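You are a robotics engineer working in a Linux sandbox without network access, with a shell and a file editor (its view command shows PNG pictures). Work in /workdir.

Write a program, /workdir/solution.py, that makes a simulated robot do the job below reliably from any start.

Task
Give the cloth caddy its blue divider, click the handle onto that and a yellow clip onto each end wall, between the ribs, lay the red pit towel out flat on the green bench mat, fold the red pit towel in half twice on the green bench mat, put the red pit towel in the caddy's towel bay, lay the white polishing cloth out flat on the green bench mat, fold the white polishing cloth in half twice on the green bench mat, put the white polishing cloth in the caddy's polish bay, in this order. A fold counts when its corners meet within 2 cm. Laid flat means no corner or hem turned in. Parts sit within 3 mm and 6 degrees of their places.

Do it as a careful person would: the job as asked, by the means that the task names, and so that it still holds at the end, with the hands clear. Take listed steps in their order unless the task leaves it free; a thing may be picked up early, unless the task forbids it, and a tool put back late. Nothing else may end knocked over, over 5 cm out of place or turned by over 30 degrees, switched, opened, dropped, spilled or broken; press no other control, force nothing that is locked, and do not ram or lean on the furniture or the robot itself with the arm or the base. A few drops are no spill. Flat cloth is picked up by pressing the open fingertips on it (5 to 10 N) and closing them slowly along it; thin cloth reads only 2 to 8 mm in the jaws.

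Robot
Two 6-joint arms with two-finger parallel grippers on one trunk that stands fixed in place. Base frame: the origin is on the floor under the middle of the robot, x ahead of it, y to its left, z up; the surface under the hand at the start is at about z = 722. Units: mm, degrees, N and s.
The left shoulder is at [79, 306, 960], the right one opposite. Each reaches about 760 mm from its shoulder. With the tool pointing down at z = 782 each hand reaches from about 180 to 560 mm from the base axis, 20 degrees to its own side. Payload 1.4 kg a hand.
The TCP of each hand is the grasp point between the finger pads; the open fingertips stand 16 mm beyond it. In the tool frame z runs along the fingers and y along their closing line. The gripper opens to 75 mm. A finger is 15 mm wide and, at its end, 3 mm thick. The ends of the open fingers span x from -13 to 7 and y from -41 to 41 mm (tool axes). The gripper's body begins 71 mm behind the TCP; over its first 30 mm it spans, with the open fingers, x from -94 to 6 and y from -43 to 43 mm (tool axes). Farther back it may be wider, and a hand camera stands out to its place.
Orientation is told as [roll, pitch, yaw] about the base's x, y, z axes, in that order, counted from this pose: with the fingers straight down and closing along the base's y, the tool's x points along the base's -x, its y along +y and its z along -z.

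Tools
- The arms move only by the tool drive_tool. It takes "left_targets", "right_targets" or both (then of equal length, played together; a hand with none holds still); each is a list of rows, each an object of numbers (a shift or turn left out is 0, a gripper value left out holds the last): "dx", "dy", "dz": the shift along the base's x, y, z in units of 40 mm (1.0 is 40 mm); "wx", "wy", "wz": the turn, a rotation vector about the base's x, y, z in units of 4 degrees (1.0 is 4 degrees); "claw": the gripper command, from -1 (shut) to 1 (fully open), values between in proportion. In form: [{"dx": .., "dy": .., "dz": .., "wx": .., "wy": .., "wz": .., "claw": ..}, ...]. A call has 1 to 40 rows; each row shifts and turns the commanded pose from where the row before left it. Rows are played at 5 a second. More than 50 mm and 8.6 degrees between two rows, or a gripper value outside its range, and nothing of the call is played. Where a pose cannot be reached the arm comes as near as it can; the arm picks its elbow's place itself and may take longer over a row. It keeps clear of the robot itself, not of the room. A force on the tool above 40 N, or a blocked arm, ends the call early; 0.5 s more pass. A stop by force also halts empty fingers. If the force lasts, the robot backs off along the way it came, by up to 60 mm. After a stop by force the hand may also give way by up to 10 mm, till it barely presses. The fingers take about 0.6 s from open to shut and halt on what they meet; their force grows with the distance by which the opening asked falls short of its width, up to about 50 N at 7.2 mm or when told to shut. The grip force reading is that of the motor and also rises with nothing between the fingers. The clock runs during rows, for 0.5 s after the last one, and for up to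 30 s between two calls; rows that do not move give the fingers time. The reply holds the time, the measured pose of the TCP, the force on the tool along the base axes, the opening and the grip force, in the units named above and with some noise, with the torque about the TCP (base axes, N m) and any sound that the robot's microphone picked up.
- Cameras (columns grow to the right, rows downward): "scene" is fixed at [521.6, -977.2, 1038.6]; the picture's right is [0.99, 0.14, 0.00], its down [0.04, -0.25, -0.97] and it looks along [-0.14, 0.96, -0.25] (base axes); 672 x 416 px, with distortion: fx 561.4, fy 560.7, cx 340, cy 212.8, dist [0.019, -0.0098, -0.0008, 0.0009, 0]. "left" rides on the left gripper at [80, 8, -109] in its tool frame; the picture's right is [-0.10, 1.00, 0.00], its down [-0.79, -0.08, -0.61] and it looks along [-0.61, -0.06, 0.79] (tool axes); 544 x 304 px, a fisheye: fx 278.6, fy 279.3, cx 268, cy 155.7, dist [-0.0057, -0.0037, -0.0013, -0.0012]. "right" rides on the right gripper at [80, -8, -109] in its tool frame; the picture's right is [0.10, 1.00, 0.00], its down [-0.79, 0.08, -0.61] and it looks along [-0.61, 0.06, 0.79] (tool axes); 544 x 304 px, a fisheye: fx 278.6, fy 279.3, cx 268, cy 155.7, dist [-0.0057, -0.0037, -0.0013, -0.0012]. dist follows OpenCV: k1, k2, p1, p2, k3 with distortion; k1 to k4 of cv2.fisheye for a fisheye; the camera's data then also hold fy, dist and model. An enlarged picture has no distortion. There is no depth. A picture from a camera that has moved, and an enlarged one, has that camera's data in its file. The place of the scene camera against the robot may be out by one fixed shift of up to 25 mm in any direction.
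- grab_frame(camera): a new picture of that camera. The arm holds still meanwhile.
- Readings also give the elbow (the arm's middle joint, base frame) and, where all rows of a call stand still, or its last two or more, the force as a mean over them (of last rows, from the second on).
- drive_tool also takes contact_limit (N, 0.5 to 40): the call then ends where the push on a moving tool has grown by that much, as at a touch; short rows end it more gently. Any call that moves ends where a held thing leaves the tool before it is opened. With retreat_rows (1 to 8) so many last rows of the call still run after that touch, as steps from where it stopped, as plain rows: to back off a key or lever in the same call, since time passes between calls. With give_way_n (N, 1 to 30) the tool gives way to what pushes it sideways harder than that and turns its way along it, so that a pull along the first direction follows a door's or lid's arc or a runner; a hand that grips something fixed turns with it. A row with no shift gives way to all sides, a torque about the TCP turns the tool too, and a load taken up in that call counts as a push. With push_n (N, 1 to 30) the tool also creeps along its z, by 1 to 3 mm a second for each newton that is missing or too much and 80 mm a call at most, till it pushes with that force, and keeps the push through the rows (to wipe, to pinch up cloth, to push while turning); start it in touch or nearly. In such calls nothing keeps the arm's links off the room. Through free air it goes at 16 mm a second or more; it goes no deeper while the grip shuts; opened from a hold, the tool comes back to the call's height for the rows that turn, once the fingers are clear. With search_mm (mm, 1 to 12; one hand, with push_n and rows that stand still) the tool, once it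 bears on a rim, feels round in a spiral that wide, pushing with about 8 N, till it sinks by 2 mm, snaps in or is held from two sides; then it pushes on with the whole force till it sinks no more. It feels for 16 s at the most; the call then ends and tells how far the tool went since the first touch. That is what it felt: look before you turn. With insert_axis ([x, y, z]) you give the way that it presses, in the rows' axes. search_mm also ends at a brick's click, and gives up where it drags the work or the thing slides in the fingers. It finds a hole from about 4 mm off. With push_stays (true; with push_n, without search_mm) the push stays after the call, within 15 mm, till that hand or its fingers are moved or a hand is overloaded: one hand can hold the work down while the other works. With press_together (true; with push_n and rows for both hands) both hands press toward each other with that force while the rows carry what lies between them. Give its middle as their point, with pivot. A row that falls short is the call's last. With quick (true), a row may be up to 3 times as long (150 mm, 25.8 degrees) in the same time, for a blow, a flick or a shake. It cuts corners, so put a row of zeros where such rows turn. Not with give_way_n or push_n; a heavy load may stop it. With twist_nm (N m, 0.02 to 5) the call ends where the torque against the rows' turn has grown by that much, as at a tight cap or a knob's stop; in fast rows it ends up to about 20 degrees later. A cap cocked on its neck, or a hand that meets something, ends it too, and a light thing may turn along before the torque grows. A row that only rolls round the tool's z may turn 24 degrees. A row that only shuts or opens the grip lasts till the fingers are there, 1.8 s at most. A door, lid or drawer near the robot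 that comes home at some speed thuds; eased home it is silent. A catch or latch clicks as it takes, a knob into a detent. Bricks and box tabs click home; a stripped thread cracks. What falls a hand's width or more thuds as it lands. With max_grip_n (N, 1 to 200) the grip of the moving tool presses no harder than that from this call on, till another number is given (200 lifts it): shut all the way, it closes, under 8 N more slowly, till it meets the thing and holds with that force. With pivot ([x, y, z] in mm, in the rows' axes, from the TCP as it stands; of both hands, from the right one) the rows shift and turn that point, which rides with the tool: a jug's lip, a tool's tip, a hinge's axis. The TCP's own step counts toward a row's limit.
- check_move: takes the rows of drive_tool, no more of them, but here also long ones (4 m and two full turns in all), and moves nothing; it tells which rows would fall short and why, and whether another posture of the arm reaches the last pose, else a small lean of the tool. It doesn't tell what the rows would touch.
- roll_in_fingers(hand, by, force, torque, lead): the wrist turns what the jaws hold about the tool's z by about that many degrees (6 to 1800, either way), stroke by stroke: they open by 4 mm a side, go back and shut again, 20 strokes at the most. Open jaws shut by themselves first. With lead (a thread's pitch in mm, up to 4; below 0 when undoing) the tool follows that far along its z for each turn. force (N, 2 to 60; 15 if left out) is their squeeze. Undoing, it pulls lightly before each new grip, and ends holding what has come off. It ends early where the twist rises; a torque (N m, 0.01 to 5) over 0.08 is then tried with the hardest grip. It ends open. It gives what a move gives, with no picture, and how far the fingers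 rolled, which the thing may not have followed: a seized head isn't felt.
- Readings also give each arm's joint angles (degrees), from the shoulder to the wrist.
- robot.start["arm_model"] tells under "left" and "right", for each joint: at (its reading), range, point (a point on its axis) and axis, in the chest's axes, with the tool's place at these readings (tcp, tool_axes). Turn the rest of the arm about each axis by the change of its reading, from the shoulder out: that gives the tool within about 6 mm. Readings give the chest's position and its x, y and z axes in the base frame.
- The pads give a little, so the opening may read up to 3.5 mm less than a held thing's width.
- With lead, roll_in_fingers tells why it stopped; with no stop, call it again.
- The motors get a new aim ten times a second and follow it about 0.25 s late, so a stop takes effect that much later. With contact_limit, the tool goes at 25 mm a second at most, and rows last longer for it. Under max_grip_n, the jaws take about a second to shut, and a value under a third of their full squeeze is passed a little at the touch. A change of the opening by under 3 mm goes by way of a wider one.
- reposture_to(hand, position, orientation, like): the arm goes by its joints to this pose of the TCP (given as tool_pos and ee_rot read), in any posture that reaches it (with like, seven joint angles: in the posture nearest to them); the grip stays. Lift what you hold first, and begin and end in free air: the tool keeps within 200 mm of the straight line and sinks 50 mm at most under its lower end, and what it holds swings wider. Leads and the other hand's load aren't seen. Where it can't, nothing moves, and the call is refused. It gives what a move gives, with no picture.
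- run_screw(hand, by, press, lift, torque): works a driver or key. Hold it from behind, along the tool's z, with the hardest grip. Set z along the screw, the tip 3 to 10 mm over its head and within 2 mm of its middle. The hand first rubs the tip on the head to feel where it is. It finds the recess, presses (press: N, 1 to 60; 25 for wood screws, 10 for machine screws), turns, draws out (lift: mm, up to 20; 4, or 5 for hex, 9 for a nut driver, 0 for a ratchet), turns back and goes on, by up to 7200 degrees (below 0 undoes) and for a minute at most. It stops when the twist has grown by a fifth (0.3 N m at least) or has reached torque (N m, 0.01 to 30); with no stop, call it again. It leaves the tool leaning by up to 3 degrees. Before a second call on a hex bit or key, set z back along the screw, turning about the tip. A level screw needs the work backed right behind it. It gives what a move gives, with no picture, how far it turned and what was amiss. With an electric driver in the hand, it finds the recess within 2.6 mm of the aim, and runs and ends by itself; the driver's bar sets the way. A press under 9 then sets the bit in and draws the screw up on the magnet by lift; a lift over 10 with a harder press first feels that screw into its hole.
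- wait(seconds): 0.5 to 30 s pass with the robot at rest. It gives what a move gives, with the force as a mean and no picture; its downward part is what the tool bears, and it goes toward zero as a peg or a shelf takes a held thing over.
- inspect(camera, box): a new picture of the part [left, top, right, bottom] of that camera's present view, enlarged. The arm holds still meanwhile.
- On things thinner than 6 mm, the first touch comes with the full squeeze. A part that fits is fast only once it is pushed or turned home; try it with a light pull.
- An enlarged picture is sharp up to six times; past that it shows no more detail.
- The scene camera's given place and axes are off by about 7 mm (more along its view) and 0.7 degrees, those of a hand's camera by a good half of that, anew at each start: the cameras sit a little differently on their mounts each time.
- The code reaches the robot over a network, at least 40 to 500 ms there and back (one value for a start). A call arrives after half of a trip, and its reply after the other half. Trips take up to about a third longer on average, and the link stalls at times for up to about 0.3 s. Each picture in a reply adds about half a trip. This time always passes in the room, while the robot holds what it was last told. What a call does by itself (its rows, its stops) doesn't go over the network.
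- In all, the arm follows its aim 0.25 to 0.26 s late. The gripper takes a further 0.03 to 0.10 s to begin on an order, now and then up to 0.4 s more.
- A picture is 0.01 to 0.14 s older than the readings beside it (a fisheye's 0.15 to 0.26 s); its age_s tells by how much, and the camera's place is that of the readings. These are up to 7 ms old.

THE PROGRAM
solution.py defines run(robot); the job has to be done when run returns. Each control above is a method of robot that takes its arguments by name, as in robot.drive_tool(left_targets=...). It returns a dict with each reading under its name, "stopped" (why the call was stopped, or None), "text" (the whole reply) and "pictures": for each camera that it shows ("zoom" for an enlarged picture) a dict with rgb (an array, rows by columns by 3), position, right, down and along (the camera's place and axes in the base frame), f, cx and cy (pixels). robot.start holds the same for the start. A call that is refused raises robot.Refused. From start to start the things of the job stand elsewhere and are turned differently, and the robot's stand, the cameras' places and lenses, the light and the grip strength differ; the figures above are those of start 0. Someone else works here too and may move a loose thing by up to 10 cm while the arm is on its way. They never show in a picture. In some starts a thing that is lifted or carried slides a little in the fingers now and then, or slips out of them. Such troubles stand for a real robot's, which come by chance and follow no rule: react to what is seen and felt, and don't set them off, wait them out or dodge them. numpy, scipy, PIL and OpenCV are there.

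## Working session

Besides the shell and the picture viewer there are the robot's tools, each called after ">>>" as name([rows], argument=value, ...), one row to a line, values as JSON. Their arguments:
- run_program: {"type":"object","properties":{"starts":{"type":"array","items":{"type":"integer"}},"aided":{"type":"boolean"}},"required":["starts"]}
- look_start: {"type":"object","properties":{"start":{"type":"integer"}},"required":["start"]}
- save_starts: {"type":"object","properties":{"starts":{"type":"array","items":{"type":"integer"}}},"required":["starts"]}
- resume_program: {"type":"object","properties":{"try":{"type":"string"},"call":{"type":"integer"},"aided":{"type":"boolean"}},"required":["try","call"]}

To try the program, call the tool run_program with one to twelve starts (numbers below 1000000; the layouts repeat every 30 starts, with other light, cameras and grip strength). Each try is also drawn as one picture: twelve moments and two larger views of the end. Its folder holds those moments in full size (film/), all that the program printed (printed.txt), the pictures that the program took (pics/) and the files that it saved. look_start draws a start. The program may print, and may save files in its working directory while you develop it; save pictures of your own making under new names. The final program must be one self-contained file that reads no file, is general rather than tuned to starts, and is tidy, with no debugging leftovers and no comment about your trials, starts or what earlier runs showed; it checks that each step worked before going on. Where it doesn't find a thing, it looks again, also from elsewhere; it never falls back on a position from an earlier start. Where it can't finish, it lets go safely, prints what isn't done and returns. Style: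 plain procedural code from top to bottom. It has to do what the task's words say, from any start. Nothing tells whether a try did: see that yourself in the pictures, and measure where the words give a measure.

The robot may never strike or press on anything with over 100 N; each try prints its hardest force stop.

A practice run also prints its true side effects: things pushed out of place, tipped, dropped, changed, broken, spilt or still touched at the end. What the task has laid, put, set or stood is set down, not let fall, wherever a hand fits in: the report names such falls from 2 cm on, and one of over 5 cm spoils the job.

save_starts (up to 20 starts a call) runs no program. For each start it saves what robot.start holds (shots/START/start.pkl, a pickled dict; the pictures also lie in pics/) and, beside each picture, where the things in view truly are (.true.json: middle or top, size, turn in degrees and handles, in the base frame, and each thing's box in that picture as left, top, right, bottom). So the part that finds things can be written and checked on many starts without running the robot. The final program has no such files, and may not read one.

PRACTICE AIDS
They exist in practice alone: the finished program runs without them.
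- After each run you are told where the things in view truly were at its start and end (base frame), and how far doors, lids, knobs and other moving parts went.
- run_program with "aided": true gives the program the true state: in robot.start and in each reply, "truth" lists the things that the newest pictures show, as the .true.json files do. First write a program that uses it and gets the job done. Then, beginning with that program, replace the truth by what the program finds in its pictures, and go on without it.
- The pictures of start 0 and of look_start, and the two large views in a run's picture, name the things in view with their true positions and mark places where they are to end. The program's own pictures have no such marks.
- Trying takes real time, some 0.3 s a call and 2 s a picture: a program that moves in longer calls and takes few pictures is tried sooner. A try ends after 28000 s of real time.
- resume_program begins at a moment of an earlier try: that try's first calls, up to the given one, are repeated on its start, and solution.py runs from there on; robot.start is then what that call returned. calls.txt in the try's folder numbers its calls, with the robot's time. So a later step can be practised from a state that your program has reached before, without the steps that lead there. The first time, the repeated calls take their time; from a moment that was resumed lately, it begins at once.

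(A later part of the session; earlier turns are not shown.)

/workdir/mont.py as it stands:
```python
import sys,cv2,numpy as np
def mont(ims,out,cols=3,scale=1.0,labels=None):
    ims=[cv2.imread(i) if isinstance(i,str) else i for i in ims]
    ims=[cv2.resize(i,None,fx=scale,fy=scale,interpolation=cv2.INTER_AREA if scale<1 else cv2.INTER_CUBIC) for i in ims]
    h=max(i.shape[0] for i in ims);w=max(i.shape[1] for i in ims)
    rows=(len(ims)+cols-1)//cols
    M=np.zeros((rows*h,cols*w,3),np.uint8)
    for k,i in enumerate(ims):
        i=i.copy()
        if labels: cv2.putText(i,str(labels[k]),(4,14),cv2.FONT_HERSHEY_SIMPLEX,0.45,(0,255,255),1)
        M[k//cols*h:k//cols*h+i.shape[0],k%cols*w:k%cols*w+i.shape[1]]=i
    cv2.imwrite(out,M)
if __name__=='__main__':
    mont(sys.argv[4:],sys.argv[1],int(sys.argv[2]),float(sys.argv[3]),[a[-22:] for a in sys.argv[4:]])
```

>>> run_program(starts=[2,6,20,1,9,5,12,3,30,31,37,54], aided=true)

```text
start 2: the program ran to its end; ended at 106 s after 40 calls; force stops 0; side effects: none; picture: runs/006_start2/film.png
truly, at the start (base frame, mm): blue divider middle [625.0, -100.0, 757.0], turned -90.0 degrees; carrying handle middle [360.0, 104.0, 736.0], turned -96.0 degrees; yellow label clip middle [412.0, 131.0, 735.0], turned -90.0 degrees; yellow label clip middle [412.0, 55.0, 735.0], turned -90.0 degrees; red pit towel middle [631.0, -401.0, 735.0], its own corners [[546.0, -362.0, 725.0], [527.0, -452.0, 729.0], [731.0, -437.0, 725.0], [710.0, -268.0, 727.0]], 54% lying open; green bench mat top [435.0, -175.0, 724.0], turned -90.0 degrees; caddy's towel bay top [549.0, 93.0, 726.0], turned -90.0 degrees; white polishing cloth middle [337.0, -419.0, 741.0], its own corners [[248.0, -371.0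, 738.0], [260.0, -432.0, 737.0], [400.0, -450.0, 723.0], [383.0, -341.0, 723.0]], 24% lying open; caddy's polish bay top [371.0, 93.0, 726.0], turned -90.0 degrees; green club t-shirt middle [417.0, 357.0, 748.0], its own corners (two of the hem, then the upper outer ends) [[524.0, 305.0, 724.0], [429.0, 400.0, 724.0], [426.0, 369.0, 728.0], [461.0, 268.0, 723.0]], the middle of its top edge [351.0, 372.0, 726.0], 22% lying open; folded blue t-shirt middle [688.0, 364.0, 753.0], turned -89.0 degrees; folded blue t-shirt middle [685.0, 368.0, 732.0], turned -91.0 degrees; cloth caddy middle [460.0, 93.0, 744.0], turned -90.0 degrees
truly, at the end (base frame, mm): blue divider middle [625.0, -100.0, 757.0], turned -90.0 degrees; carrying handle middle [360.0, 104.0, 736.0], turned -96.0 degrees; yellow label clip middle [412.0, 131.0, 735.0], turned -90.0 degrees; yellow label clip middle [412.0, 55.0, 735.0], turned -90.0 degrees; red pit towel middle [631.0, -401.0, 735.0], its own corners [[546.0, -362.0, 725.0], [527.0, -452.0, 729.0], [731.0, -437.0, 725.0], [710.0, -268.0, 727.0]], 54% lying open; green bench mat top [435.0, -175.0, 724.0], turned -90.0 degrees; caddy's towel bay top [549.0, 93.0, 726.0], turned -90.0 degrees; white polishing cloth middle [365.0, -163.0, 730.0], its own corners [[453.0, -271.0, 725.0], [438.0, -41.0, 725.0], [309.0, -42.0, 726.0], [344.0, -280.0, 738.0]], 63% lying open; caddy's polish bay top [371.0, 93.0, 726.0], turned -90.0 degrees; green club t-shirt middle [417.0, 357.0, 748.0], its own corners (two of the hem, then the upper outer ends) [[524.0, 305.0, 724.0], [429.0, 400.0, 724.0], [426.0, 369.0, 728.0], [461.0, 268.0, 723.0]], the middle of its top edge [351.0, 372.0, 726.0], 22% lying open; cloth caddy middle [460.0,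 93.0, 744.0], turned -90.0 degrees

start 6: the program ran to its end; ended at 76 s after 31 calls; force stops 0; side effects: none; picture: runs/006_start6/film.png
truly, at the start (base frame, mm): blue divider middle [625.0, -150.0, 757.0], turned -90.0 degrees; carrying handle middle [352.0, 33.0, 736.0], turned -176.0 degrees; yellow label clip middle [412.0, 81.0, 735.0], turned -90.0 degrees; yellow label clip middle [412.0, 5.0, 735.0], turned -90.0 degrees; red pit towel middle [655.0, -497.0, 740.0], its own corners [[598.0, -468.0, 726.0], [591.0, -585.0, 728.0], [740.0, -446.0, 725.0], [619.0, -374.0, 726.0]], 38% lying open; green bench mat top [435.0, -225.0, 724.0], turned -90.0 degrees; caddy's towel bay top [549.0, 43.0, 726.0], turned -90.0 degrees; white polishing cloth middle [399.0, -492.0, 739.0], its own corners [[295.0, -451.0, 733.0], [331.0, -494.0, 743.0], [452.0, -508.0, 724.0], [461.0, -413.0, 736.0]], 24% lying open; caddy's polish bay top [371.0, 43.0, 726.0], turned -90.0 degrees; green club t-shirt middle [417.0, 307.0, 748.0], its own corners (two of the hem, then the upper outer ends) [[524.0, 255.0, 724.0], [429.0, 350.0, 724.0], [426.0, 319.0, 728.0], [461.0, 218.0, 723.0]], the middle of its top edge [351.0, 322.0, 726.0], 22% lying open; folded blue t-shirt middle [688.0, 314.0, 753.0], turned -89.0 degrees; folded blue t-shirt middle [685.0, 318.0, 732.0], turned -91.0 degrees; cloth caddy middle [460.0, 43.0, 744.0], turned -90.0 degrees
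truly, at the end (base frame, mm): blue divider middle [625.0, -150.0, 757.0], turned -90.0 degrees; carrying handle middle [352.0, 33.0, 736.0], turned -176.0 degrees; yellow label clip middle [412.0, 81.0, 735.0], turned -90.0 degrees; yellow label clip middle [412.0, 5.0, 735.0], turned -90.0 degrees; red pit towel middle [655.0, -497.0, 740.0], its own corners [[598.0, -468.0, 726.0], [591.0, -585.0, 728.0], [740.0, -446.0, 725.0], [619.0, -374.0, 726.0]], 38% lying open; green bench mat top [435.0, -225.0, 724.0], turned -90.0 degrees; caddy's towel bay top [549.0, 43.0, 726.0], turned -90.0 degrees; white polishing cloth middle [323.0, -187.0, 745.0], its own corners [[316.0, -118.0, 749.0], [389.0, -117.0, 726.0], [379.0, -136.0, 741.0], [335.0, -341.0, 726.0]], 26% lying open; caddy's polish bay top [371.0, 43.0, 726.0], turned -90.0 degrees; green club t-shirt middle [417.0, 307.0, 748.0], its own corners (two of the hem, then the upper outer ends) [[524.0, 255.0, 724.0], [429.0, 350.0, 724.0], [426.0, 319.0, 728.0], [461.0, 218.0, 723.0]], the middle of its top edge [351.0, 322.0, 726.0], 22% lying open; cloth caddy middle [460.0, 43.0, 744.0], turned -90.0 degrees; folded blue t-shirt middle [688.0, 314.0, 753.0], turned -89.0 degrees

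start 20: the program ran to its end; ended at 106 s after 31 calls; force stops 0; side effects: none; picture: runs/006_start20/film.png
truly, at the start (base frame, mm): blue divider middle [625.0, -150.0, 757.0], turned -90.0 degrees; carrying handle middle [333.0, 35.0, 736.0], turned -177.0 degrees; yellow label clip middle [417.0, 57.0, 735.0], turned 59.0 degrees; yellow label clip middle [412.0, 5.0, 735.0], turned -90.0 degrees; red pit towel middle [644.0, -502.0, 739.0], its own corners [[600.0, -476.0, 725.0], [582.0, -592.0, 729.0], [739.0, -449.0, 725.0], [610.0, -377.0, 726.0]], 40% lying open; green bench mat top [435.0, -225.0, 724.0], turned -90.0 degrees; caddy's towel bay top [549.0, 43.0, 726.0], turned -90.0 degrees; white polishing cloth middle [348.0, -461.0, 739.0], its own corners [[256.0, -415.0, 739.0], [264.0, -469.0, 732.0], [429.0, -504.0, 723.0], [404.0, -379.0, 725.0]], 27% lying open; caddy's polish bay top [371.0, 43.0, 726.0], turned -90.0 degrees; green club t-shirt middle [418.0, 306.0, 748.0], its own corners (two of the hem, then the upper outer ends) [[524.0, 255.0, 724.0], [429.0, 350.0, 724.0], [426.0, 319.0, 728.0], [461.0, 217.0, 723.0]], the middle of its top edge [352.0, 322.0, 726.0], 22% lying open; folded blue t-shirt middle [688.0, 314.0, 753.0], turned -89.0 degrees; folded blue t-shirt middle [685.0, 317.0, 732.0], turned -91.0 degrees; cloth caddy middle [460.0, 43.0, 744.0], turned -90.0 degrees
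truly, at the end (base frame, mm): blue divider middle [625.0, -150.0, 757.0], turned -90.0 degrees; carrying handle middle [333.0, 35.0, 736.0], turned -177.0 degrees; yellow label clip middle [417.0, 57.0, 735.0], turned 59.0 degrees; yellow label clip middle [412.0, 5.0, 735.0], turned -90.0 degrees; red pit towel middle [644.0, -502.0, 739.0], its own corners [[600.0, -476.0, 725.0], [582.0, -592.0, 729.0], [739.0, -449.0, 725.0], [610.0, -377.0, 726.0]], 40% lying open; green bench mat top [435.0, -225.0, 724.0], turned -90.0 degrees; caddy's towel bay top [549.0, 43.0, 726.0], turned -90.0 degrees; white polishing cloth middle [287.0, -170.0, 731.0], its own corners [[381.0, -179.0, 725.0], [293.0, -68.0, 726.0], [331.0, -108.0, 743.0], [304.0, -315.0, 747.0]], 45% lying open; caddy's polish bay top [371.0, 43.0, 726.0], turned -90.0 degrees; green club t-shirt middle [418.0, 306.0, 748.0], its own corners (two of the hem, then the upper outer ends) [[524.0, 255.0, 724.0], [429.0, 350.0, 724.0], [426.0, 319.0, 728.0], [461.0, 217.0, 723.0]], the middle of its top edge [352.0, 322.0, 726.0], 22% lying open; cloth caddy middle [460.0, 43.0, 744.0], turned -90.0 degrees; folded blue t-shirt middle [688.0, 314.0, 753.0], turned -89.0 degrees

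start 1: the program ran to its end; ended at 100 s after 34 calls; force stops 0; side effects: none; picture: runs/006_start1/film.png
truly, at the start (base frame, mm): blue divider middle [575.0, -150.0, 757.0], turned -90.0 degrees; carrying handle middle [285.0, 43.0, 736.0], turned -90.0 degrees; yellow label clip middle [347.0, 64.0, 735.0], turned 147.0 degrees; yellow label clip middle [362.0, 5.0, 735.0], turned -90.0 degrees; red pit towel middle [607.0, -461.0, 740.0], its own corners [[581.0, -412.0, 726.0], [517.0, -519.0, 725.0], [729.0, -517.0, 727.0], [652.0, -339.0, 726.0]], 44% lying open; green bench mat top [385.0, -225.0, 724.0], turned -90.0 degrees; caddy's towel bay top [499.0, 43.0, 726.0], turned -90.0 degrees; white polishing cloth middle [372.0, -487.0, 737.0], its own corners [[312.0, -423.0, 723.0], [294.0, -476.0, 736.0], [440.0, -542.0, 723.0], [450.0, -437.0, 723.0]], 26% lying open; caddy's polish bay top [321.0, 43.0, 726.0], turned -90.0 degrees; cloth caddy middle [410.0, 43.0, 744.0], turned -90.0 degrees; green club t-shirt middle [367.0, 307.0, 748.0], its own corners (two of the hem, then the upper outer ends) [[474.0, 255.0, 724.0], [379.0, 350.0, 724.0], [376.0, 319.0, 728.0], [411.0, 218.0, 723.0]], the middle of its top edge [301.0, 322.0, 726.0], 22% lying open
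truly, at the end (base frame, mm): blue divider middle [575.0, -150.0, 757.0], turned -90.0 degrees; carrying handle middle [285.0, 43.0, 736.0], turned -90.0 degrees; yellow label clip middle [347.0, 64.0, 735.0], turned 147.0 degrees; yellow label clip middle [362.0, 5.0, 735.0], turned -90.0 degrees; red pit towel middle [607.0, -461.0, 740.0], its own corners [[581.0, -412.0, 726.0], [517.0, -519.0, 725.0], [729.0, -517.0, 727.0], [652.0, -339.0, 726.0]], 44% lying open; green bench mat top [385.0, -225.0, 724.0], turned -90.0 degrees; caddy's towel bay top [499.0, 43.0, 726.0], turned -90.0 degrees; white polishing cloth middle [305.0, -206.0, 733.0], its own corners [[433.0, -270.0, 725.0], [418.0, -145.0, 725.0], [285.0, -94.0, 725.0], [284.0, -330.0, 738.0]], 53% lying open; caddy's polish bay top [321.0, 43.0, 726.0], turned -90.0 degrees; green club t-shirt middle [367.0, 307.0, 748.0], its own corners (two of the hem, then the upper outer ends) [[474.0, 255.0, 724.0], [379.0, 350.0, 724.0], [376.0, 319.0, 728.0], [411.0, 218.0, 723.0]], the middle of its top edge [301.0, 322.0, 726.0], 22% lying open; cloth caddy middle [410.0, 43.0, 744.0], turned -90.0 degrees; folded blue t-shirt middle [638.0, 314.0, 753.0], turned -89.0 degrees; folded blue t-shirt middle [635.0, 318.0, 732.0], turned -91.0 degrees

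start 9: the program ran to its end; ended at 59 s after 26 calls; force stops 0; side effects: none; picture: runs/006_start9/film.png
truly, at the start (base frame, mm): blue divider middle [625.0, -100.0, 757.0], turned -90.0 degrees; carrying handle middle [335.0, 93.0, 736.0], turned -90.0 degrees; yellow label clip middle [426.0, 115.0, 735.0], turned -166.0 degrees; yellow label clip middle [412.0, 55.0, 735.0], turned -90.0 degrees; red pit towel middle [596.0, -425.0, 737.0], its own corners [[523.0, -378.0, 725.0], [492.0, -466.0, 730.0], [694.0, -477.0, 726.0], [688.0, -302.0, 726.0]], 50% lying open; green bench mat top [435.0, -175.0, 724.0], turned -90.0 degrees; caddy's towel bay top [549.0, 93.0, 726.0], turned -90.0 degrees; white polishing cloth middle [363.0, -426.0, 738.0], its own corners [[272.0, -376.0, 742.0], [302.0, -447.0, 746.0], [441.0, -436.0, 723.0], [389.0, -333.0, 726.0]], 25% lying open; caddy's polish bay top [371.0, 93.0, 726.0], turned -90.0 degrees; green club t-shirt middle [418.0, 356.0, 748.0], its own corners (two of the hem, then the upper outer ends) [[524.0, 305.0, 724.0], [429.0, 400.0, 724.0], [426.0, 369.0, 728.0], [461.0, 267.0, 723.0]], the middle of its top edge [352.0, 372.0, 726.0], 22% lying open; folded blue t-shirt middle [688.0, 364.0, 753.0], turned -89.0 degrees; folded blue t-shirt middle [685.0, 367.0, 732.0], turned -91.0 degrees; cloth caddy middle [460.0, 93.0, 744.0], turned -90.0 degrees
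truly, at the end (base frame, mm): blue divider middle [625.0, -100.0, 757.0], turned -90.0 degrees; carrying handle middle [335.0, 93.0, 736.0], turned -90.0 degrees; yellow label clip middle [426.0, 115.0, 735.0], turned -166.0 degrees; yellow label clip middle [412.0, 55.0, 735.0], turned -90.0 degrees; red pit towel middle [435.0, -266.0, 741.0], its own corners [[506.0, -261.0, 729.0], [342.0, -296.0, 728.0], [340.0, -351.0, 725.0], [534.0, -337.0, 727.0]], 36% lying open; green bench mat top [435.0, -175.0, 724.0], turned -90.0 degrees; caddy's towel bay top [549.0, 93.0, 726.0], turned -90.0 degrees; white polishing cloth middle [363.0, -426.0, 738.0], its own corners [[272.0, -376.0, 742.0], [302.0, -447.0, 746.0], [441.0, -436.0, 723.0], [389.0, -333.0, 726.0]], 25% lying open; caddy's polish bay top [371.0, 93.0, 726.0], turned -90.0 degrees; green club t-shirt middle [418.0, 356.0, 748.0], its own corners (two of the hem, then the upper outer ends) [[524.0, 305.0, 724.0], [429.0, 400.0, 724.0], [426.0, 369.0, 728.0], [461.0, 267.0, 723.0]], the middle of its top edge [352.0, 372.0, 726.0], 22% lying open; cloth caddy middle [460.0, 93.0, 744.0], turned -90.0 degrees

start 5: the program ran to its end; ended at 81 s after 32 calls; force stops 0; side effects: none; picture: runs/006_start5/film.png
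truly, at the start (base frame, mm): blue divider middle [625.0, -100.0, 757.0], turned -90.0 degrees; carrying handle middle [335.0, 93.0, 736.0], turned -90.0 degrees; yellow label clip middle [412.0, 131.0, 735.0], turned -90.0 degrees; yellow label clip middle [397.0, 69.0, 735.0], turned 35.0 degrees; red pit towel middle [590.0, -450.0, 739.0], its own corners [[515.0, -415.0, 725.0], [500.0, -510.0, 728.0], [693.0, -465.0, 726.0], [636.0, -305.0, 727.0]], 47% lying open; green bench mat top [435.0, -175.0, 724.0], turned -90.0 degrees; caddy's towel bay top [549.0, 93.0, 726.0], turned -90.0 degrees; white polishing cloth middle [351.0, -456.0, 739.0], its own corners [[260.0, -411.0, 732.0], [270.0, -473.0, 735.0], [424.0, -486.0, 723.0], [400.0, -369.0, 723.0]], 27% lying open; caddy's polish bay top [371.0, 93.0, 726.0], turned -90.0 degrees; green club t-shirt middle [417.0, 357.0, 748.0], its own corners (two of the hem, then the upper outer ends) [[524.0, 305.0, 724.0], [429.0, 400.0, 724.0], [426.0, 369.0, 728.0], [461.0, 268.0, 723.0]], the middle of its top edge [351.0, 372.0, 726.0], 22% lying open; folded blue t-shirt middle [688.0, 364.0, 753.0], turned -89.0 degrees; folded blue t-shirt middle [685.0, 368.0, 732.0], turned -91.0 degrees; cloth caddy middle [460.0, 93.0, 744.0], turned -90.0 degrees
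truly, at the end (base frame, mm): blue divider middle [625.0, -100.0, 757.0], turned -90.0 degrees; carrying handle middle [335.0, 93.0, 736.0], turned -90.0 degrees; yellow label clip middle [412.0, 131.0, 735.0], turned -90.0 degrees; yellow label clip middle [397.0, 69.0, 735.0], turned 35.0 degrees; red pit towel middle [398.0, -192.0, 731.0], its own corners [[555.0, -104.0, 727.0], [466.0, -340.0, 730.0], [358.0, -294.0, 733.0], [305.0, -49.0, 736.0]], 80% lying open; green bench mat top [435.0, -175.0, 724.0], turned -90.0 degrees; caddy's towel bay top [549.0, 93.0, 726.0], turned -90.0 degrees; white polishing cloth middle [351.0, -456.0, 739.0], its own corners [[260.0, -411.0, 732.0], [270.0, -473.0, 735.0], [424.0, -486.0, 723.0], [400.0, -369.0, 723.0]], 27% lying open; caddy's polish bay top [371.0, 93.0, 726.0], turned -90.0 degrees; green club t-shirt middle [417.0, 357.0, 748.0], its own corners (two of the hem, then the upper outer ends) [[524.0, 305.0, 724.0], [429.0, 400.0, 724.0], [426.0, 369.0, 728.0], [461.0, 268.0, 723.0]], the middle of its top edge [351.0, 372.0, 726.0], 22% lying open; cloth caddy middle [460.0, 93.0, 744.0], turned -90.0 degrees

start 12: the program ran to its end; ended at 61 s after 26 calls; force stops 0; side effects: none; picture: runs/006_start12/film.png
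truly, at the start (base frame, mm): blue divider middle [575.0, -150.0, 757.0], turned -90.0 degrees; carrying handle middle [285.0, 43.0, 736.0], turned -90.0 degrees; yellow label clip middle [362.0, 81.0, 735.0], turned -90.0 degrees; yellow label clip middle [362.0, 5.0, 735.0], turned -90.0 degrees; red pit towel middle [603.0, -456.0, 738.0], its own corners [[530.0, -423.0, 725.0], [519.0, -536.0, 728.0], [709.0, -473.0, 725.0], [644.0, -312.0, 727.0]], 46% lying open; green bench mat top [385.0, -225.0, 724.0], turned -90.0 degrees; caddy's towel bay top [499.0, 43.0, 726.0], turned -90.0 degrees; white polishing cloth middle [351.0, -498.0, 738.0], its own corners [[275.0, -437.0, 725.0], [277.0, -505.0, 745.0], [426.0, -548.0, 723.0], [407.0, -421.0, 723.0]], 26% lying open; caddy's polish bay top [321.0, 43.0, 726.0], turned -90.0 degrees; green club t-shirt middle [368.0, 306.0, 748.0], its own corners (two of the hem, then the upper outer ends) [[474.0, 255.0, 724.0], [379.0, 350.0, 724.0], [376.0, 319.0, 728.0], [411.0, 217.0, 723.0]], the middle of its top edge [302.0, 322.0, 726.0], 22% lying open; folded blue t-shirt middle [638.0, 314.0, 753.0], turned -89.0 degrees; folded blue t-shirt middle [635.0, 317.0, 732.0], turned -91.0 degrees; cloth caddy middle [410.0, 43.0, 744.0], turned -90.0 degrees
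truly, at the end (base frame, mm): blue divider middle [575.0, -150.0, 757.0], turned -90.0 degrees; carrying handle middle [285.0, 43.0, 736.0], turned -90.0 degrees; yellow label clip middle [362.0, 81.0, 735.0], turned -90.0 degrees; yellow label clip middle [362.0, 5.0, 735.0], turned -90.0 degrees; red pit towel middle [343.0, -294.0, 738.0], its own corners [[399.0, -349.0, 727.0], [193.0, -287.0, 730.0], [248.0, -351.0, 776.0], [457.0, -339.0, 728.0]], 37% lying open; green bench mat top [385.0, -225.0, 724.0], turned -90.0 degrees; caddy's towel bay top [499.0, 43.0, 726.0], turned -90.0 degrees; white polishing cloth middle [351.0, -498.0, 738.0], its own corners [[275.0, -437.0, 725.0], [277.0, -505.0, 745.0], [426.0, -548.0, 723.0], [407.0, -421.0, 723.0]], 26% lying open; caddy's polish bay top [321.0, 43.0, 726.0], turned -90.0 degrees; green club t-shirt middle [368.0, 306.0, 748.0], its own corners (two of the hem, then the upper outer ends) [[474.0, 255.0, 724.0], [379.0, 350.0, 724.0], [376.0, 319.0, 728.0], [411.0, 217.0, 723.0]], the middle of its top edge [302.0, 322.0, 726.0], 22% lying open; cloth caddy middle [410.0, 43.0, 744.0], turned -90.0 degrees; folded blue t-shirt middle [638.0, 314.0, 753.0], turned -89.0 degrees; folded blue t-shirt middle [635.0, 317.0, 732.0], turned -91.0 degrees

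start 3: the program ran to its end; ended at 82 s after 32 calls; force stops 0; side effects: none; picture: runs/006_start3/film.png
truly, at the start (base frame, mm): blue divider middle [575.0, -150.0, 757.0], turned -90.0 degrees; carrying handle middle [285.0, 43.0, 736.0], turned -90.0 degrees; yellow label clip middle [362.0, 81.0, 735.0], turned -90.0 degrees; yellow label clip middle [377.0, -8.0, 735.0], turned -49.0 degrees; red pit towel middle [543.0, -477.0, 737.0], its own corners [[452.0, -440.0, 725.0], [441.0, -527.0, 730.0], [644.0, -511.0, 725.0], [623.0, -349.0, 727.0]], 52% lying open; green bench mat top [385.0, -225.0, 724.0], turned -90.0 degrees; caddy's towel bay top [499.0, 43.0, 726.0], turned -90.0 degrees; white polishing cloth middle [321.0, -480.0, 740.0], its own corners [[242.0, -424.0, 723.0], [245.0, -488.0, 739.0], [408.0, -521.0, 723.0], [393.0, -417.0, 741.0]], 27% lying open; caddy's polish bay top [321.0, 43.0, 726.0], turned -90.0 degrees; cloth caddy middle [410.0, 43.0, 744.0], turned -90.0 degrees; green club t-shirt middle [367.0, 307.0, 748.0], its own corners (two of the hem, then the upper outer ends) [[474.0, 255.0, 724.0], [379.0, 350.0, 724.0], [376.0, 319.0, 728.0], [411.0, 218.0, 723.0]], the middle of its top edge [301.0, 322.0, 726.0], 22% lying open
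truly, at the end (base frame, mm): blue divider middle [575.0, -150.0, 757.0], turned -90.0 degrees; carrying handle middle [285.0, 43.0, 736.0], turned -90.0 degrees; yellow label clip middle [362.0, 81.0, 735.0], turned -90.0 degrees; yellow label clip middle [377.0, -8.0, 735.0], turned -49.0 degrees; red pit towel middle [377.0, -326.0, 735.0], its own corners [[425.0, -281.0, 727.0], [391.0, -419.0, 758.0], [214.0, -350.0, 764.0], [448.0, -394.0, 732.0]], 44% lying open; green bench mat top [385.0, -225.0, 724.0], turned -90.0 degrees; caddy's towel bay top [499.0, 43.0, 726.0], turned -90.0 degrees; white polishing cloth middle [320.0, -479.0, 740.0], its own corners [[242.0, -424.0, 723.0], [245.0, -488.0, 739.0], [399.0, -512.0, 723.0], [384.0, -415.0, 750.0]], 26% lying open; caddy's polish bay top [321.0, 43.0, 726.0], turned -90.0 degrees; green club t-shirt middle [367.0, 307.0, 748.0], its own corners (two of the hem, then the upper outer ends) [[474.0, 255.0, 724.0], [379.0, 350.0, 724.0], [376.0, 319.0, 728.0], [411.0, 218.0, 723.0]], the middle of its top edge [301.0, 322.0, 726.0], 22% lying open; cloth caddy middle [410.0, 43.0, 744.0], turned -90.0 degrees; folded blue t-shirt middle [638.0, 314.0, 753.0], turned -89.0 degrees; folded blue t-shirt middle [635.0, 318.0, 732.0], turned -91.0 degrees

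start 30: the program ran to its end; ended at 384 s after 248 calls; force stops 0; side effects: none; picture: runs/006_start30/film.png
truly, at the start (base frame, mm): blue divider middle [625.0, -100.0, 757.0], turned -90.0 degrees; carrying handle middle [335.0, 93.0, 736.0], turned -90.0 degrees; yellow label clip middle [412.0, 131.0, 735.0], turned -90.0 degrees; yellow label clip middle [426.0, 54.0, 735.0], turned 91.0 degrees; red pit towel middle [673.0, -449.0, 739.0], its own corners [[630.0, -424.0, 725.0], [612.0, -538.0, 728.0], [759.0, -400.0, 725.0], [642.0, -322.0, 726.0]], 40% lying open; green bench mat top [435.0, -175.0, 724.0], turned -90.0 degrees; caddy's towel bay top [549.0, 93.0, 726.0], turned -90.0 degrees; white polishing cloth middle [355.0, -444.0, 739.0], its own corners [[276.0, -385.0, 742.0], [272.0, -447.0, 736.0], [431.0, -481.0, 723.0], [404.0, -357.0, 723.0]], 25% lying open; caddy's polish bay top [371.0, 93.0, 726.0], turned -90.0 degrees; green club t-shirt middle [418.0, 356.0, 748.0], its own corners (two of the hem, then the upper outer ends) [[524.0, 305.0, 724.0], [429.0, 400.0, 724.0], [426.0, 369.0, 728.0], [461.0, 267.0, 723.0]], the middle of its top edge [352.0, 372.0, 726.0], 22% lying open; cloth caddy middle [460.0, 93.0, 744.0], turned -90.0 degrees
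truly, at the end (base frame, mm): blue divider middle [625.0, -100.0, 757.0], turned -90.0 degrees; carrying handle middle [335.0, 93.0, 736.0], turned -90.0 degrees; yellow label clip middle [412.0, 131.0, 735.0], turned -90.0 degrees; yellow label clip middle [426.0, 54.0, 735.0], turned 91.0 degrees; red pit towel middle [673.0, -449.0, 739.0], its own corners [[630.0, -424.0, 725.0], [612.0, -538.0, 728.0], [759.0, -400.0, 725.0], [642.0, -322.0, 726.0]], 40% lying open; green bench mat top [435.0, -175.0, 724.0], turned -90.0 degrees; caddy's towel bay top [549.0, 93.0, 726.0], turned -90.0 degrees; white polishing cloth middle [355.0, -444.0, 739.0], its own corners [[276.0, -385.0, 742.0], [272.0, -447.0, 736.0], [431.0, -481.0, 723.0], [404.0, -357.0, 723.0]], 25% lying open; caddy's polish bay top [371.0, 93.0, 726.0], turned -90.0 degrees; green club t-shirt middle [418.0, 356.0, 748.0], its own corners (two of the hem, then the upper outer ends) [[524.0, 305.0, 724.0], [429.0, 400.0, 724.0], [426.0, 369.0, 728.0], [461.0, 267.0, 723.0]], the middle of its top edge [352.0, 372.0, 726.0], 22% lying open; cloth caddy middle [460.0, 93.0, 744.0], turned -90.0 degrees; folded blue t-shirt middle [688.0, 364.0, 753.0], turned -89.0 degrees

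start 31: the program ran to its end; ended at 341 s after 248 calls; force stops 0; side effects: none; picture: runs/006_start31/film.png
truly, at the start (base frame, mm): blue divider middle [575.0, -150.0, 757.0], turned -90.0 degrees; carrying handle middle [285.0, 43.0, 736.0], turned -90.0 degrees; yellow label clip middle [347.0, 64.0, 735.0], turned 147.0 degrees; yellow label clip middle [362.0, 5.0, 735.0], turned -90.0 degrees; red pit towel middle [607.0, -461.0, 740.0], its own corners [[581.0, -412.0, 726.0], [517.0, -519.0, 725.0], [729.0, -517.0, 727.0], [652.0, -339.0, 726.0]], 44% lying open; green bench mat top [385.0, -225.0, 724.0], turned -90.0 degrees; caddy's towel bay top [499.0, 43.0, 726.0], turned -90.0 degrees; white polishing cloth middle [372.0, -487.0, 737.0], its own corners [[312.0, -423.0, 723.0], [294.0, -476.0, 736.0], [440.0, -542.0, 723.0], [450.0, -437.0, 723.0]], 26% lying open; caddy's polish bay top [321.0, 43.0, 726.0], turned -90.0 degrees; green club t-shirt middle [367.0, 307.0, 748.0], its own corners (two of the hem, then the upper outer ends) [[474.0, 255.0, 724.0], [379.0, 350.0, 724.0], [376.0, 319.0, 728.0], [411.0, 218.0, 723.0]], the middle of its top edge [301.0, 322.0, 726.0], 22% lying open; folded blue t-shirt middle [638.0, 314.0, 753.0], turned -89.0 degrees; folded blue t-shirt middle [635.0, 318.0, 732.0], turned -91.0 degrees; cloth caddy middle [410.0, 43.0, 744.0], turned -90.0 degrees
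truly, at the end (base frame, mm): blue divider middle [575.0, -150.0, 757.0], turned -90.0 degrees; carrying handle middle [285.0, 43.0, 736.0], turned -90.0 degrees; yellow label clip middle [347.0, 64.0, 735.0], turned 147.0 degrees; yellow label clip middle [362.0, 5.0, 735.0], turned -90.0 degrees; red pit towel middle [607.0, -461.0, 740.0], its own corners [[581.0, -412.0, 726.0], [517.0, -519.0, 725.0], [729.0, -517.0, 727.0], [652.0, -339.0, 726.0]], 44% lying open; green bench mat top [385.0, -225.0, 724.0], turned -90.0 degrees; caddy's towel bay top [499.0, 43.0, 726.0], turned -90.0 degrees; white polishing cloth middle [372.0, -487.0, 737.0], its own corners [[312.0, -423.0, 723.0], [294.0, -476.0, 736.0], [440.0, -542.0, 723.0], [450.0, -437.0, 723.0]], 26% lying open; caddy's polish bay top [321.0, 43.0, 726.0], turned -90.0 degrees; green club t-shirt middle [367.0, 307.0, 748.0], its own corners (two of the hem, then the upper outer ends) [[474.0, 255.0, 724.0], [379.0, 350.0, 724.0], [376.0, 319.0, 728.0], [411.0, 218.0, 723.0]], the middle of its top edge [301.0, 322.0, 726.0], 22% lying open; folded blue t-shirt middle [638.0, 314.0, 753.0], turned -89.0 degrees; cloth caddy middle [410.0, 43.0, 744.0], turned -90.0 degrees; folded blue t-shirt middle [635.0, 318.0, 732.0], turned -91.0 degrees

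start 37: the program ran to its end; ended at 305 s after 247 calls; force stops 0; side effects: none; picture: runs/006_start37/film.png
truly, at the start (base frame, mm): blue divider middle [575.0, -100.0, 757.0], turned -90.0 degrees; carrying handle middle [288.0, 76.0, 736.0], turned -16.0 degrees; yellow label clip middle [363.0, 91.0, 735.0], turned -122.0 degrees; yellow label clip middle [368.0, 32.0, 735.0], turned -1.0 degrees; red pit towel middle [593.0, -452.0, 738.0], its own corners [[523.0, -432.0, 725.0], [518.0, -536.0, 731.0], [710.0, -531.0, 726.0], [622.0, -299.0, 726.0]], 51% lying open; green bench mat top [385.0, -175.0, 724.0], turned -90.0 degrees; caddy's towel bay top [499.0, 93.0, 726.0], turned -90.0 degrees; white polishing cloth middle [303.0, -438.0, 738.0], its own corners [[223.0, -394.0, 727.0], [225.0, -476.0, 737.0], [374.0, -443.0, 723.0], [337.0, -344.0, 723.0]], 27% lying open; caddy's polish bay top [321.0, 93.0, 726.0], turned -90.0 degrees; cloth caddy middle [410.0, 93.0, 744.0], turned -90.0 degrees; green club t-shirt middle [368.0, 356.0, 748.0], its own corners (two of the hem, then the upper outer ends) [[474.0, 305.0, 724.0], [379.0, 400.0, 724.0], [376.0, 369.0, 728.0], [411.0, 267.0, 723.0]], the middle of its top edge [302.0, 372.0, 726.0], 22% lying open
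truly, at the end (base frame, mm): blue divider middle [575.0, -100.0, 757.0], turned -90.0 degrees; carrying handle middle [288.0, 76.0, 736.0], turned -16.0 degrees; yellow label clip middle [363.0, 91.0, 735.0], turned -122.0 degrees; yellow label clip middle [368.0, 32.0, 735.0], turned -1.0 degrees; red pit towel middle [593.0, -452.0, 738.0], its own corners [[523.0, -432.0, 725.0], [518.0, -536.0, 731.0], [710.0, -531.0, 726.0], [622.0, -299.0, 726.0]], 51% lying open; green bench mat top [385.0, -175.0, 724.0], turned -90.0 degrees; caddy's towel bay top [499.0, 93.0, 726.0], turned -90.0 degrees; white polishing cloth middle [303.0, -438.0, 738.0], its own corners [[223.0, -394.0, 727.0], [225.0, -476.0, 737.0], [374.0, -443.0, 723.0], [337.0, -344.0, 723.0]], 27% lying open; caddy's polish bay top [321.0, 93.0, 726.0], turned -90.0 degrees; green club t-shirt middle [368.0, 356.0, 748.0], its own corners (two of the hem, then the upper outer ends) [[474.0, 305.0, 724.0], [379.0, 400.0, 724.0], [376.0, 369.0, 728.0], [411.0, 267.0, 723.0]], the middle of its top edge [302.0, 372.0, 726.0], 22% lying open; cloth caddy middle [410.0, 93.0, 744.0], turned -90.0 degrees; folded blue t-shirt middle [638.0, 364.0, 753.0], turned -89.0 degrees; folded blue t-shirt middle [635.0, 367.0, 732.0], turned -91.0 degrees

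start 54: the program ran to its end; ended at 317 s after 248 calls; force stops 0; side effects: none; picture: runs/006_start54/film.png
truly, at the start (base frame, mm): blue divider middle [675.0, -100.0, 757.0], turned -90.0 degrees; carrying handle middle [385.0, 93.0, 736.0], turned -90.0 degrees; yellow label clip middle [462.0, 131.0, 735.0], turned -90.0 degrees; yellow label clip middle [467.0, 35.0, 735.0], turned -94.0 degrees; red pit towel middle [667.0, -427.0, 736.0], its own corners [[593.0, -379.0, 725.0], [561.0, -463.0, 725.0], [775.0, -454.0, 725.0], [749.0, -298.0, 727.0]], 51% lying open; green bench mat top [485.0, -175.0, 724.0], turned -90.0 degrees; caddy's towel bay top [599.0, 93.0, 726.0], turned -90.0 degrees; white polishing cloth middle [436.0, -417.0, 739.0], its own corners [[342.0, -370.0, 736.0], [352.0, -425.0, 737.0], [510.0, -450.0, 723.0], [478.0, -325.0, 726.0]], 27% lying open; caddy's polish bay top [421.0, 93.0, 726.0], turned -90.0 degrees; green club t-shirt middle [468.0, 356.0, 748.0], its own corners (two of the hem, then the upper outer ends) [[574.0, 305.0, 724.0], [479.0, 400.0, 724.0], [476.0, 369.0, 728.0], [511.0, 267.0, 723.0]], the middle of its top edge [402.0, 372.0, 726.0], 22% lying open; folded blue t-shirt middle [738.0, 364.0, 753.0], turned -89.0 degrees; folded blue t-shirt middle [735.0, 367.0, 732.0], turned -91.0 degrees; cloth caddy middle [510.0, 93.0, 744.0], turned -90.0 degrees
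truly, at the end (base frame, mm): blue divider middle [675.0, -100.0, 757.0], turned -90.0 degrees; carrying handle middle [385.0, 93.0, 736.0], turned -90.0 degrees; yellow label clip middle [462.0, 131.0, 735.0], turned -90.0 degrees; yellow label clip middle [467.0, 35.0, 735.0], turned -94.0 degrees; red pit towel middle [667.0, -427.0, 736.0], its own corners [[593.0, -379.0, 725.0], [561.0, -463.0, 725.0], [775.0, -454.0, 725.0], [749.0, -298.0, 727.0]], 51% lying open; green bench mat top [485.0, -175.0, 724.0], turned -90.0 degrees; caddy's towel bay top [599.0, 93.0, 726.0], turned -90.0 degrees; white polishing cloth middle [436.0, -417.0, 739.0], its own corners [[342.0, -370.0, 736.0], [352.0, -425.0, 737.0], [510.0, -450.0, 723.0], [478.0, -325.0, 726.0]], 27% lying open; caddy's polish bay top [421.0, 93.0, 726.0], turned -90.0 degrees; green club t-shirt middle [468.0, 356.0, 748.0], its own corners (two of the hem, then the upper outer ends) [[574.0, 305.0, 724.0], [479.0, 400.0, 724.0], [476.0, 369.0, 728.0], [511.0, 267.0, 723.0]], the middle of its top edge [402.0, 372.0, 726.0], 22% lying open; cloth caddy middle [510.0, 93.0, 744.0], turned -90.0 degrees
```

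```bash
cd /workdir; cat > t3.py <<'E'
import pickle,glob,sys
from mont import mont
ims=[];lab=[]
for s in (2,6,20,1,9,5,12,3):
    D=f'runs/006_start{s}/';L,st=pickle.load(open(D+'log.pkl','rb'));o=f'{s}: '
    f=[]
    for i,(n,k,d,c) in enumerate(L):
        if n=='drive_tool':
            for h in('left','right'):
                if any(r.get('claw')==-1 for r in k.get(h+'_targets',[])): o+=f"{i+1}{h[0]}:{d[h+'_opening']}/{d[h+'_grasp_force']} "
            if d['stopped'] or 'out of reach' in d['text']: o+=f"[{i+1} {str(d['stopped'])[11:60]}] "
        if n=='inspect' and k['box'][0]in(110,150): f.append(D+'p%03d_%s.png'%(i+1,k['camera']))
    print(o); ims+=f[-5:];lab+=[x[9:] for x in f[-5:]]
mont(ims[:20],'v/a.png',5,0.7,lab[:20]);mont(ims[20:],'v/b.png',5,0.7,lab[20:])
E
python3 t3.py
```

```text
2: 3r:6.4/28.7 9r:0.1/36.0 12r:0.2/39.6 15r:1.8/57.2 22r:0.0/44.2 25r:2.1/37.7 30l:4.9/12.6 
6: 3r:6.8/29.1 9r:2.6/58.1 16r:2.1/57.8 21l:2.5/58.2 
20: 3r:3.6/35.9 9r:2.2/31.5 16r:2.7/8.8 21l:2.6/11.2 
1: 3r:3.8/58.9 9r:1.8/59.1 16r:0.0/45.2 19r:1.5/59.0 24l:3.7/10.4 
9: 4r:3.4/53.1 11r:2.2/53.1 16l:0.1/41.0 
5: 4r:2.2/55.3 11r:0.0/26.5 14r:0.0/13.2 17r:6.6/39.4 22l:2.4/54.7 
12: 4r:4.0/60.0 11r:5.5/42.8 16l:0.0/46.0 
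3: 4r:2.3/54.5 11r:0.0/42.2 14r:0.0/42.8 17r:5.4/10.5 22l:0.1/42.2 [29 ] 
```

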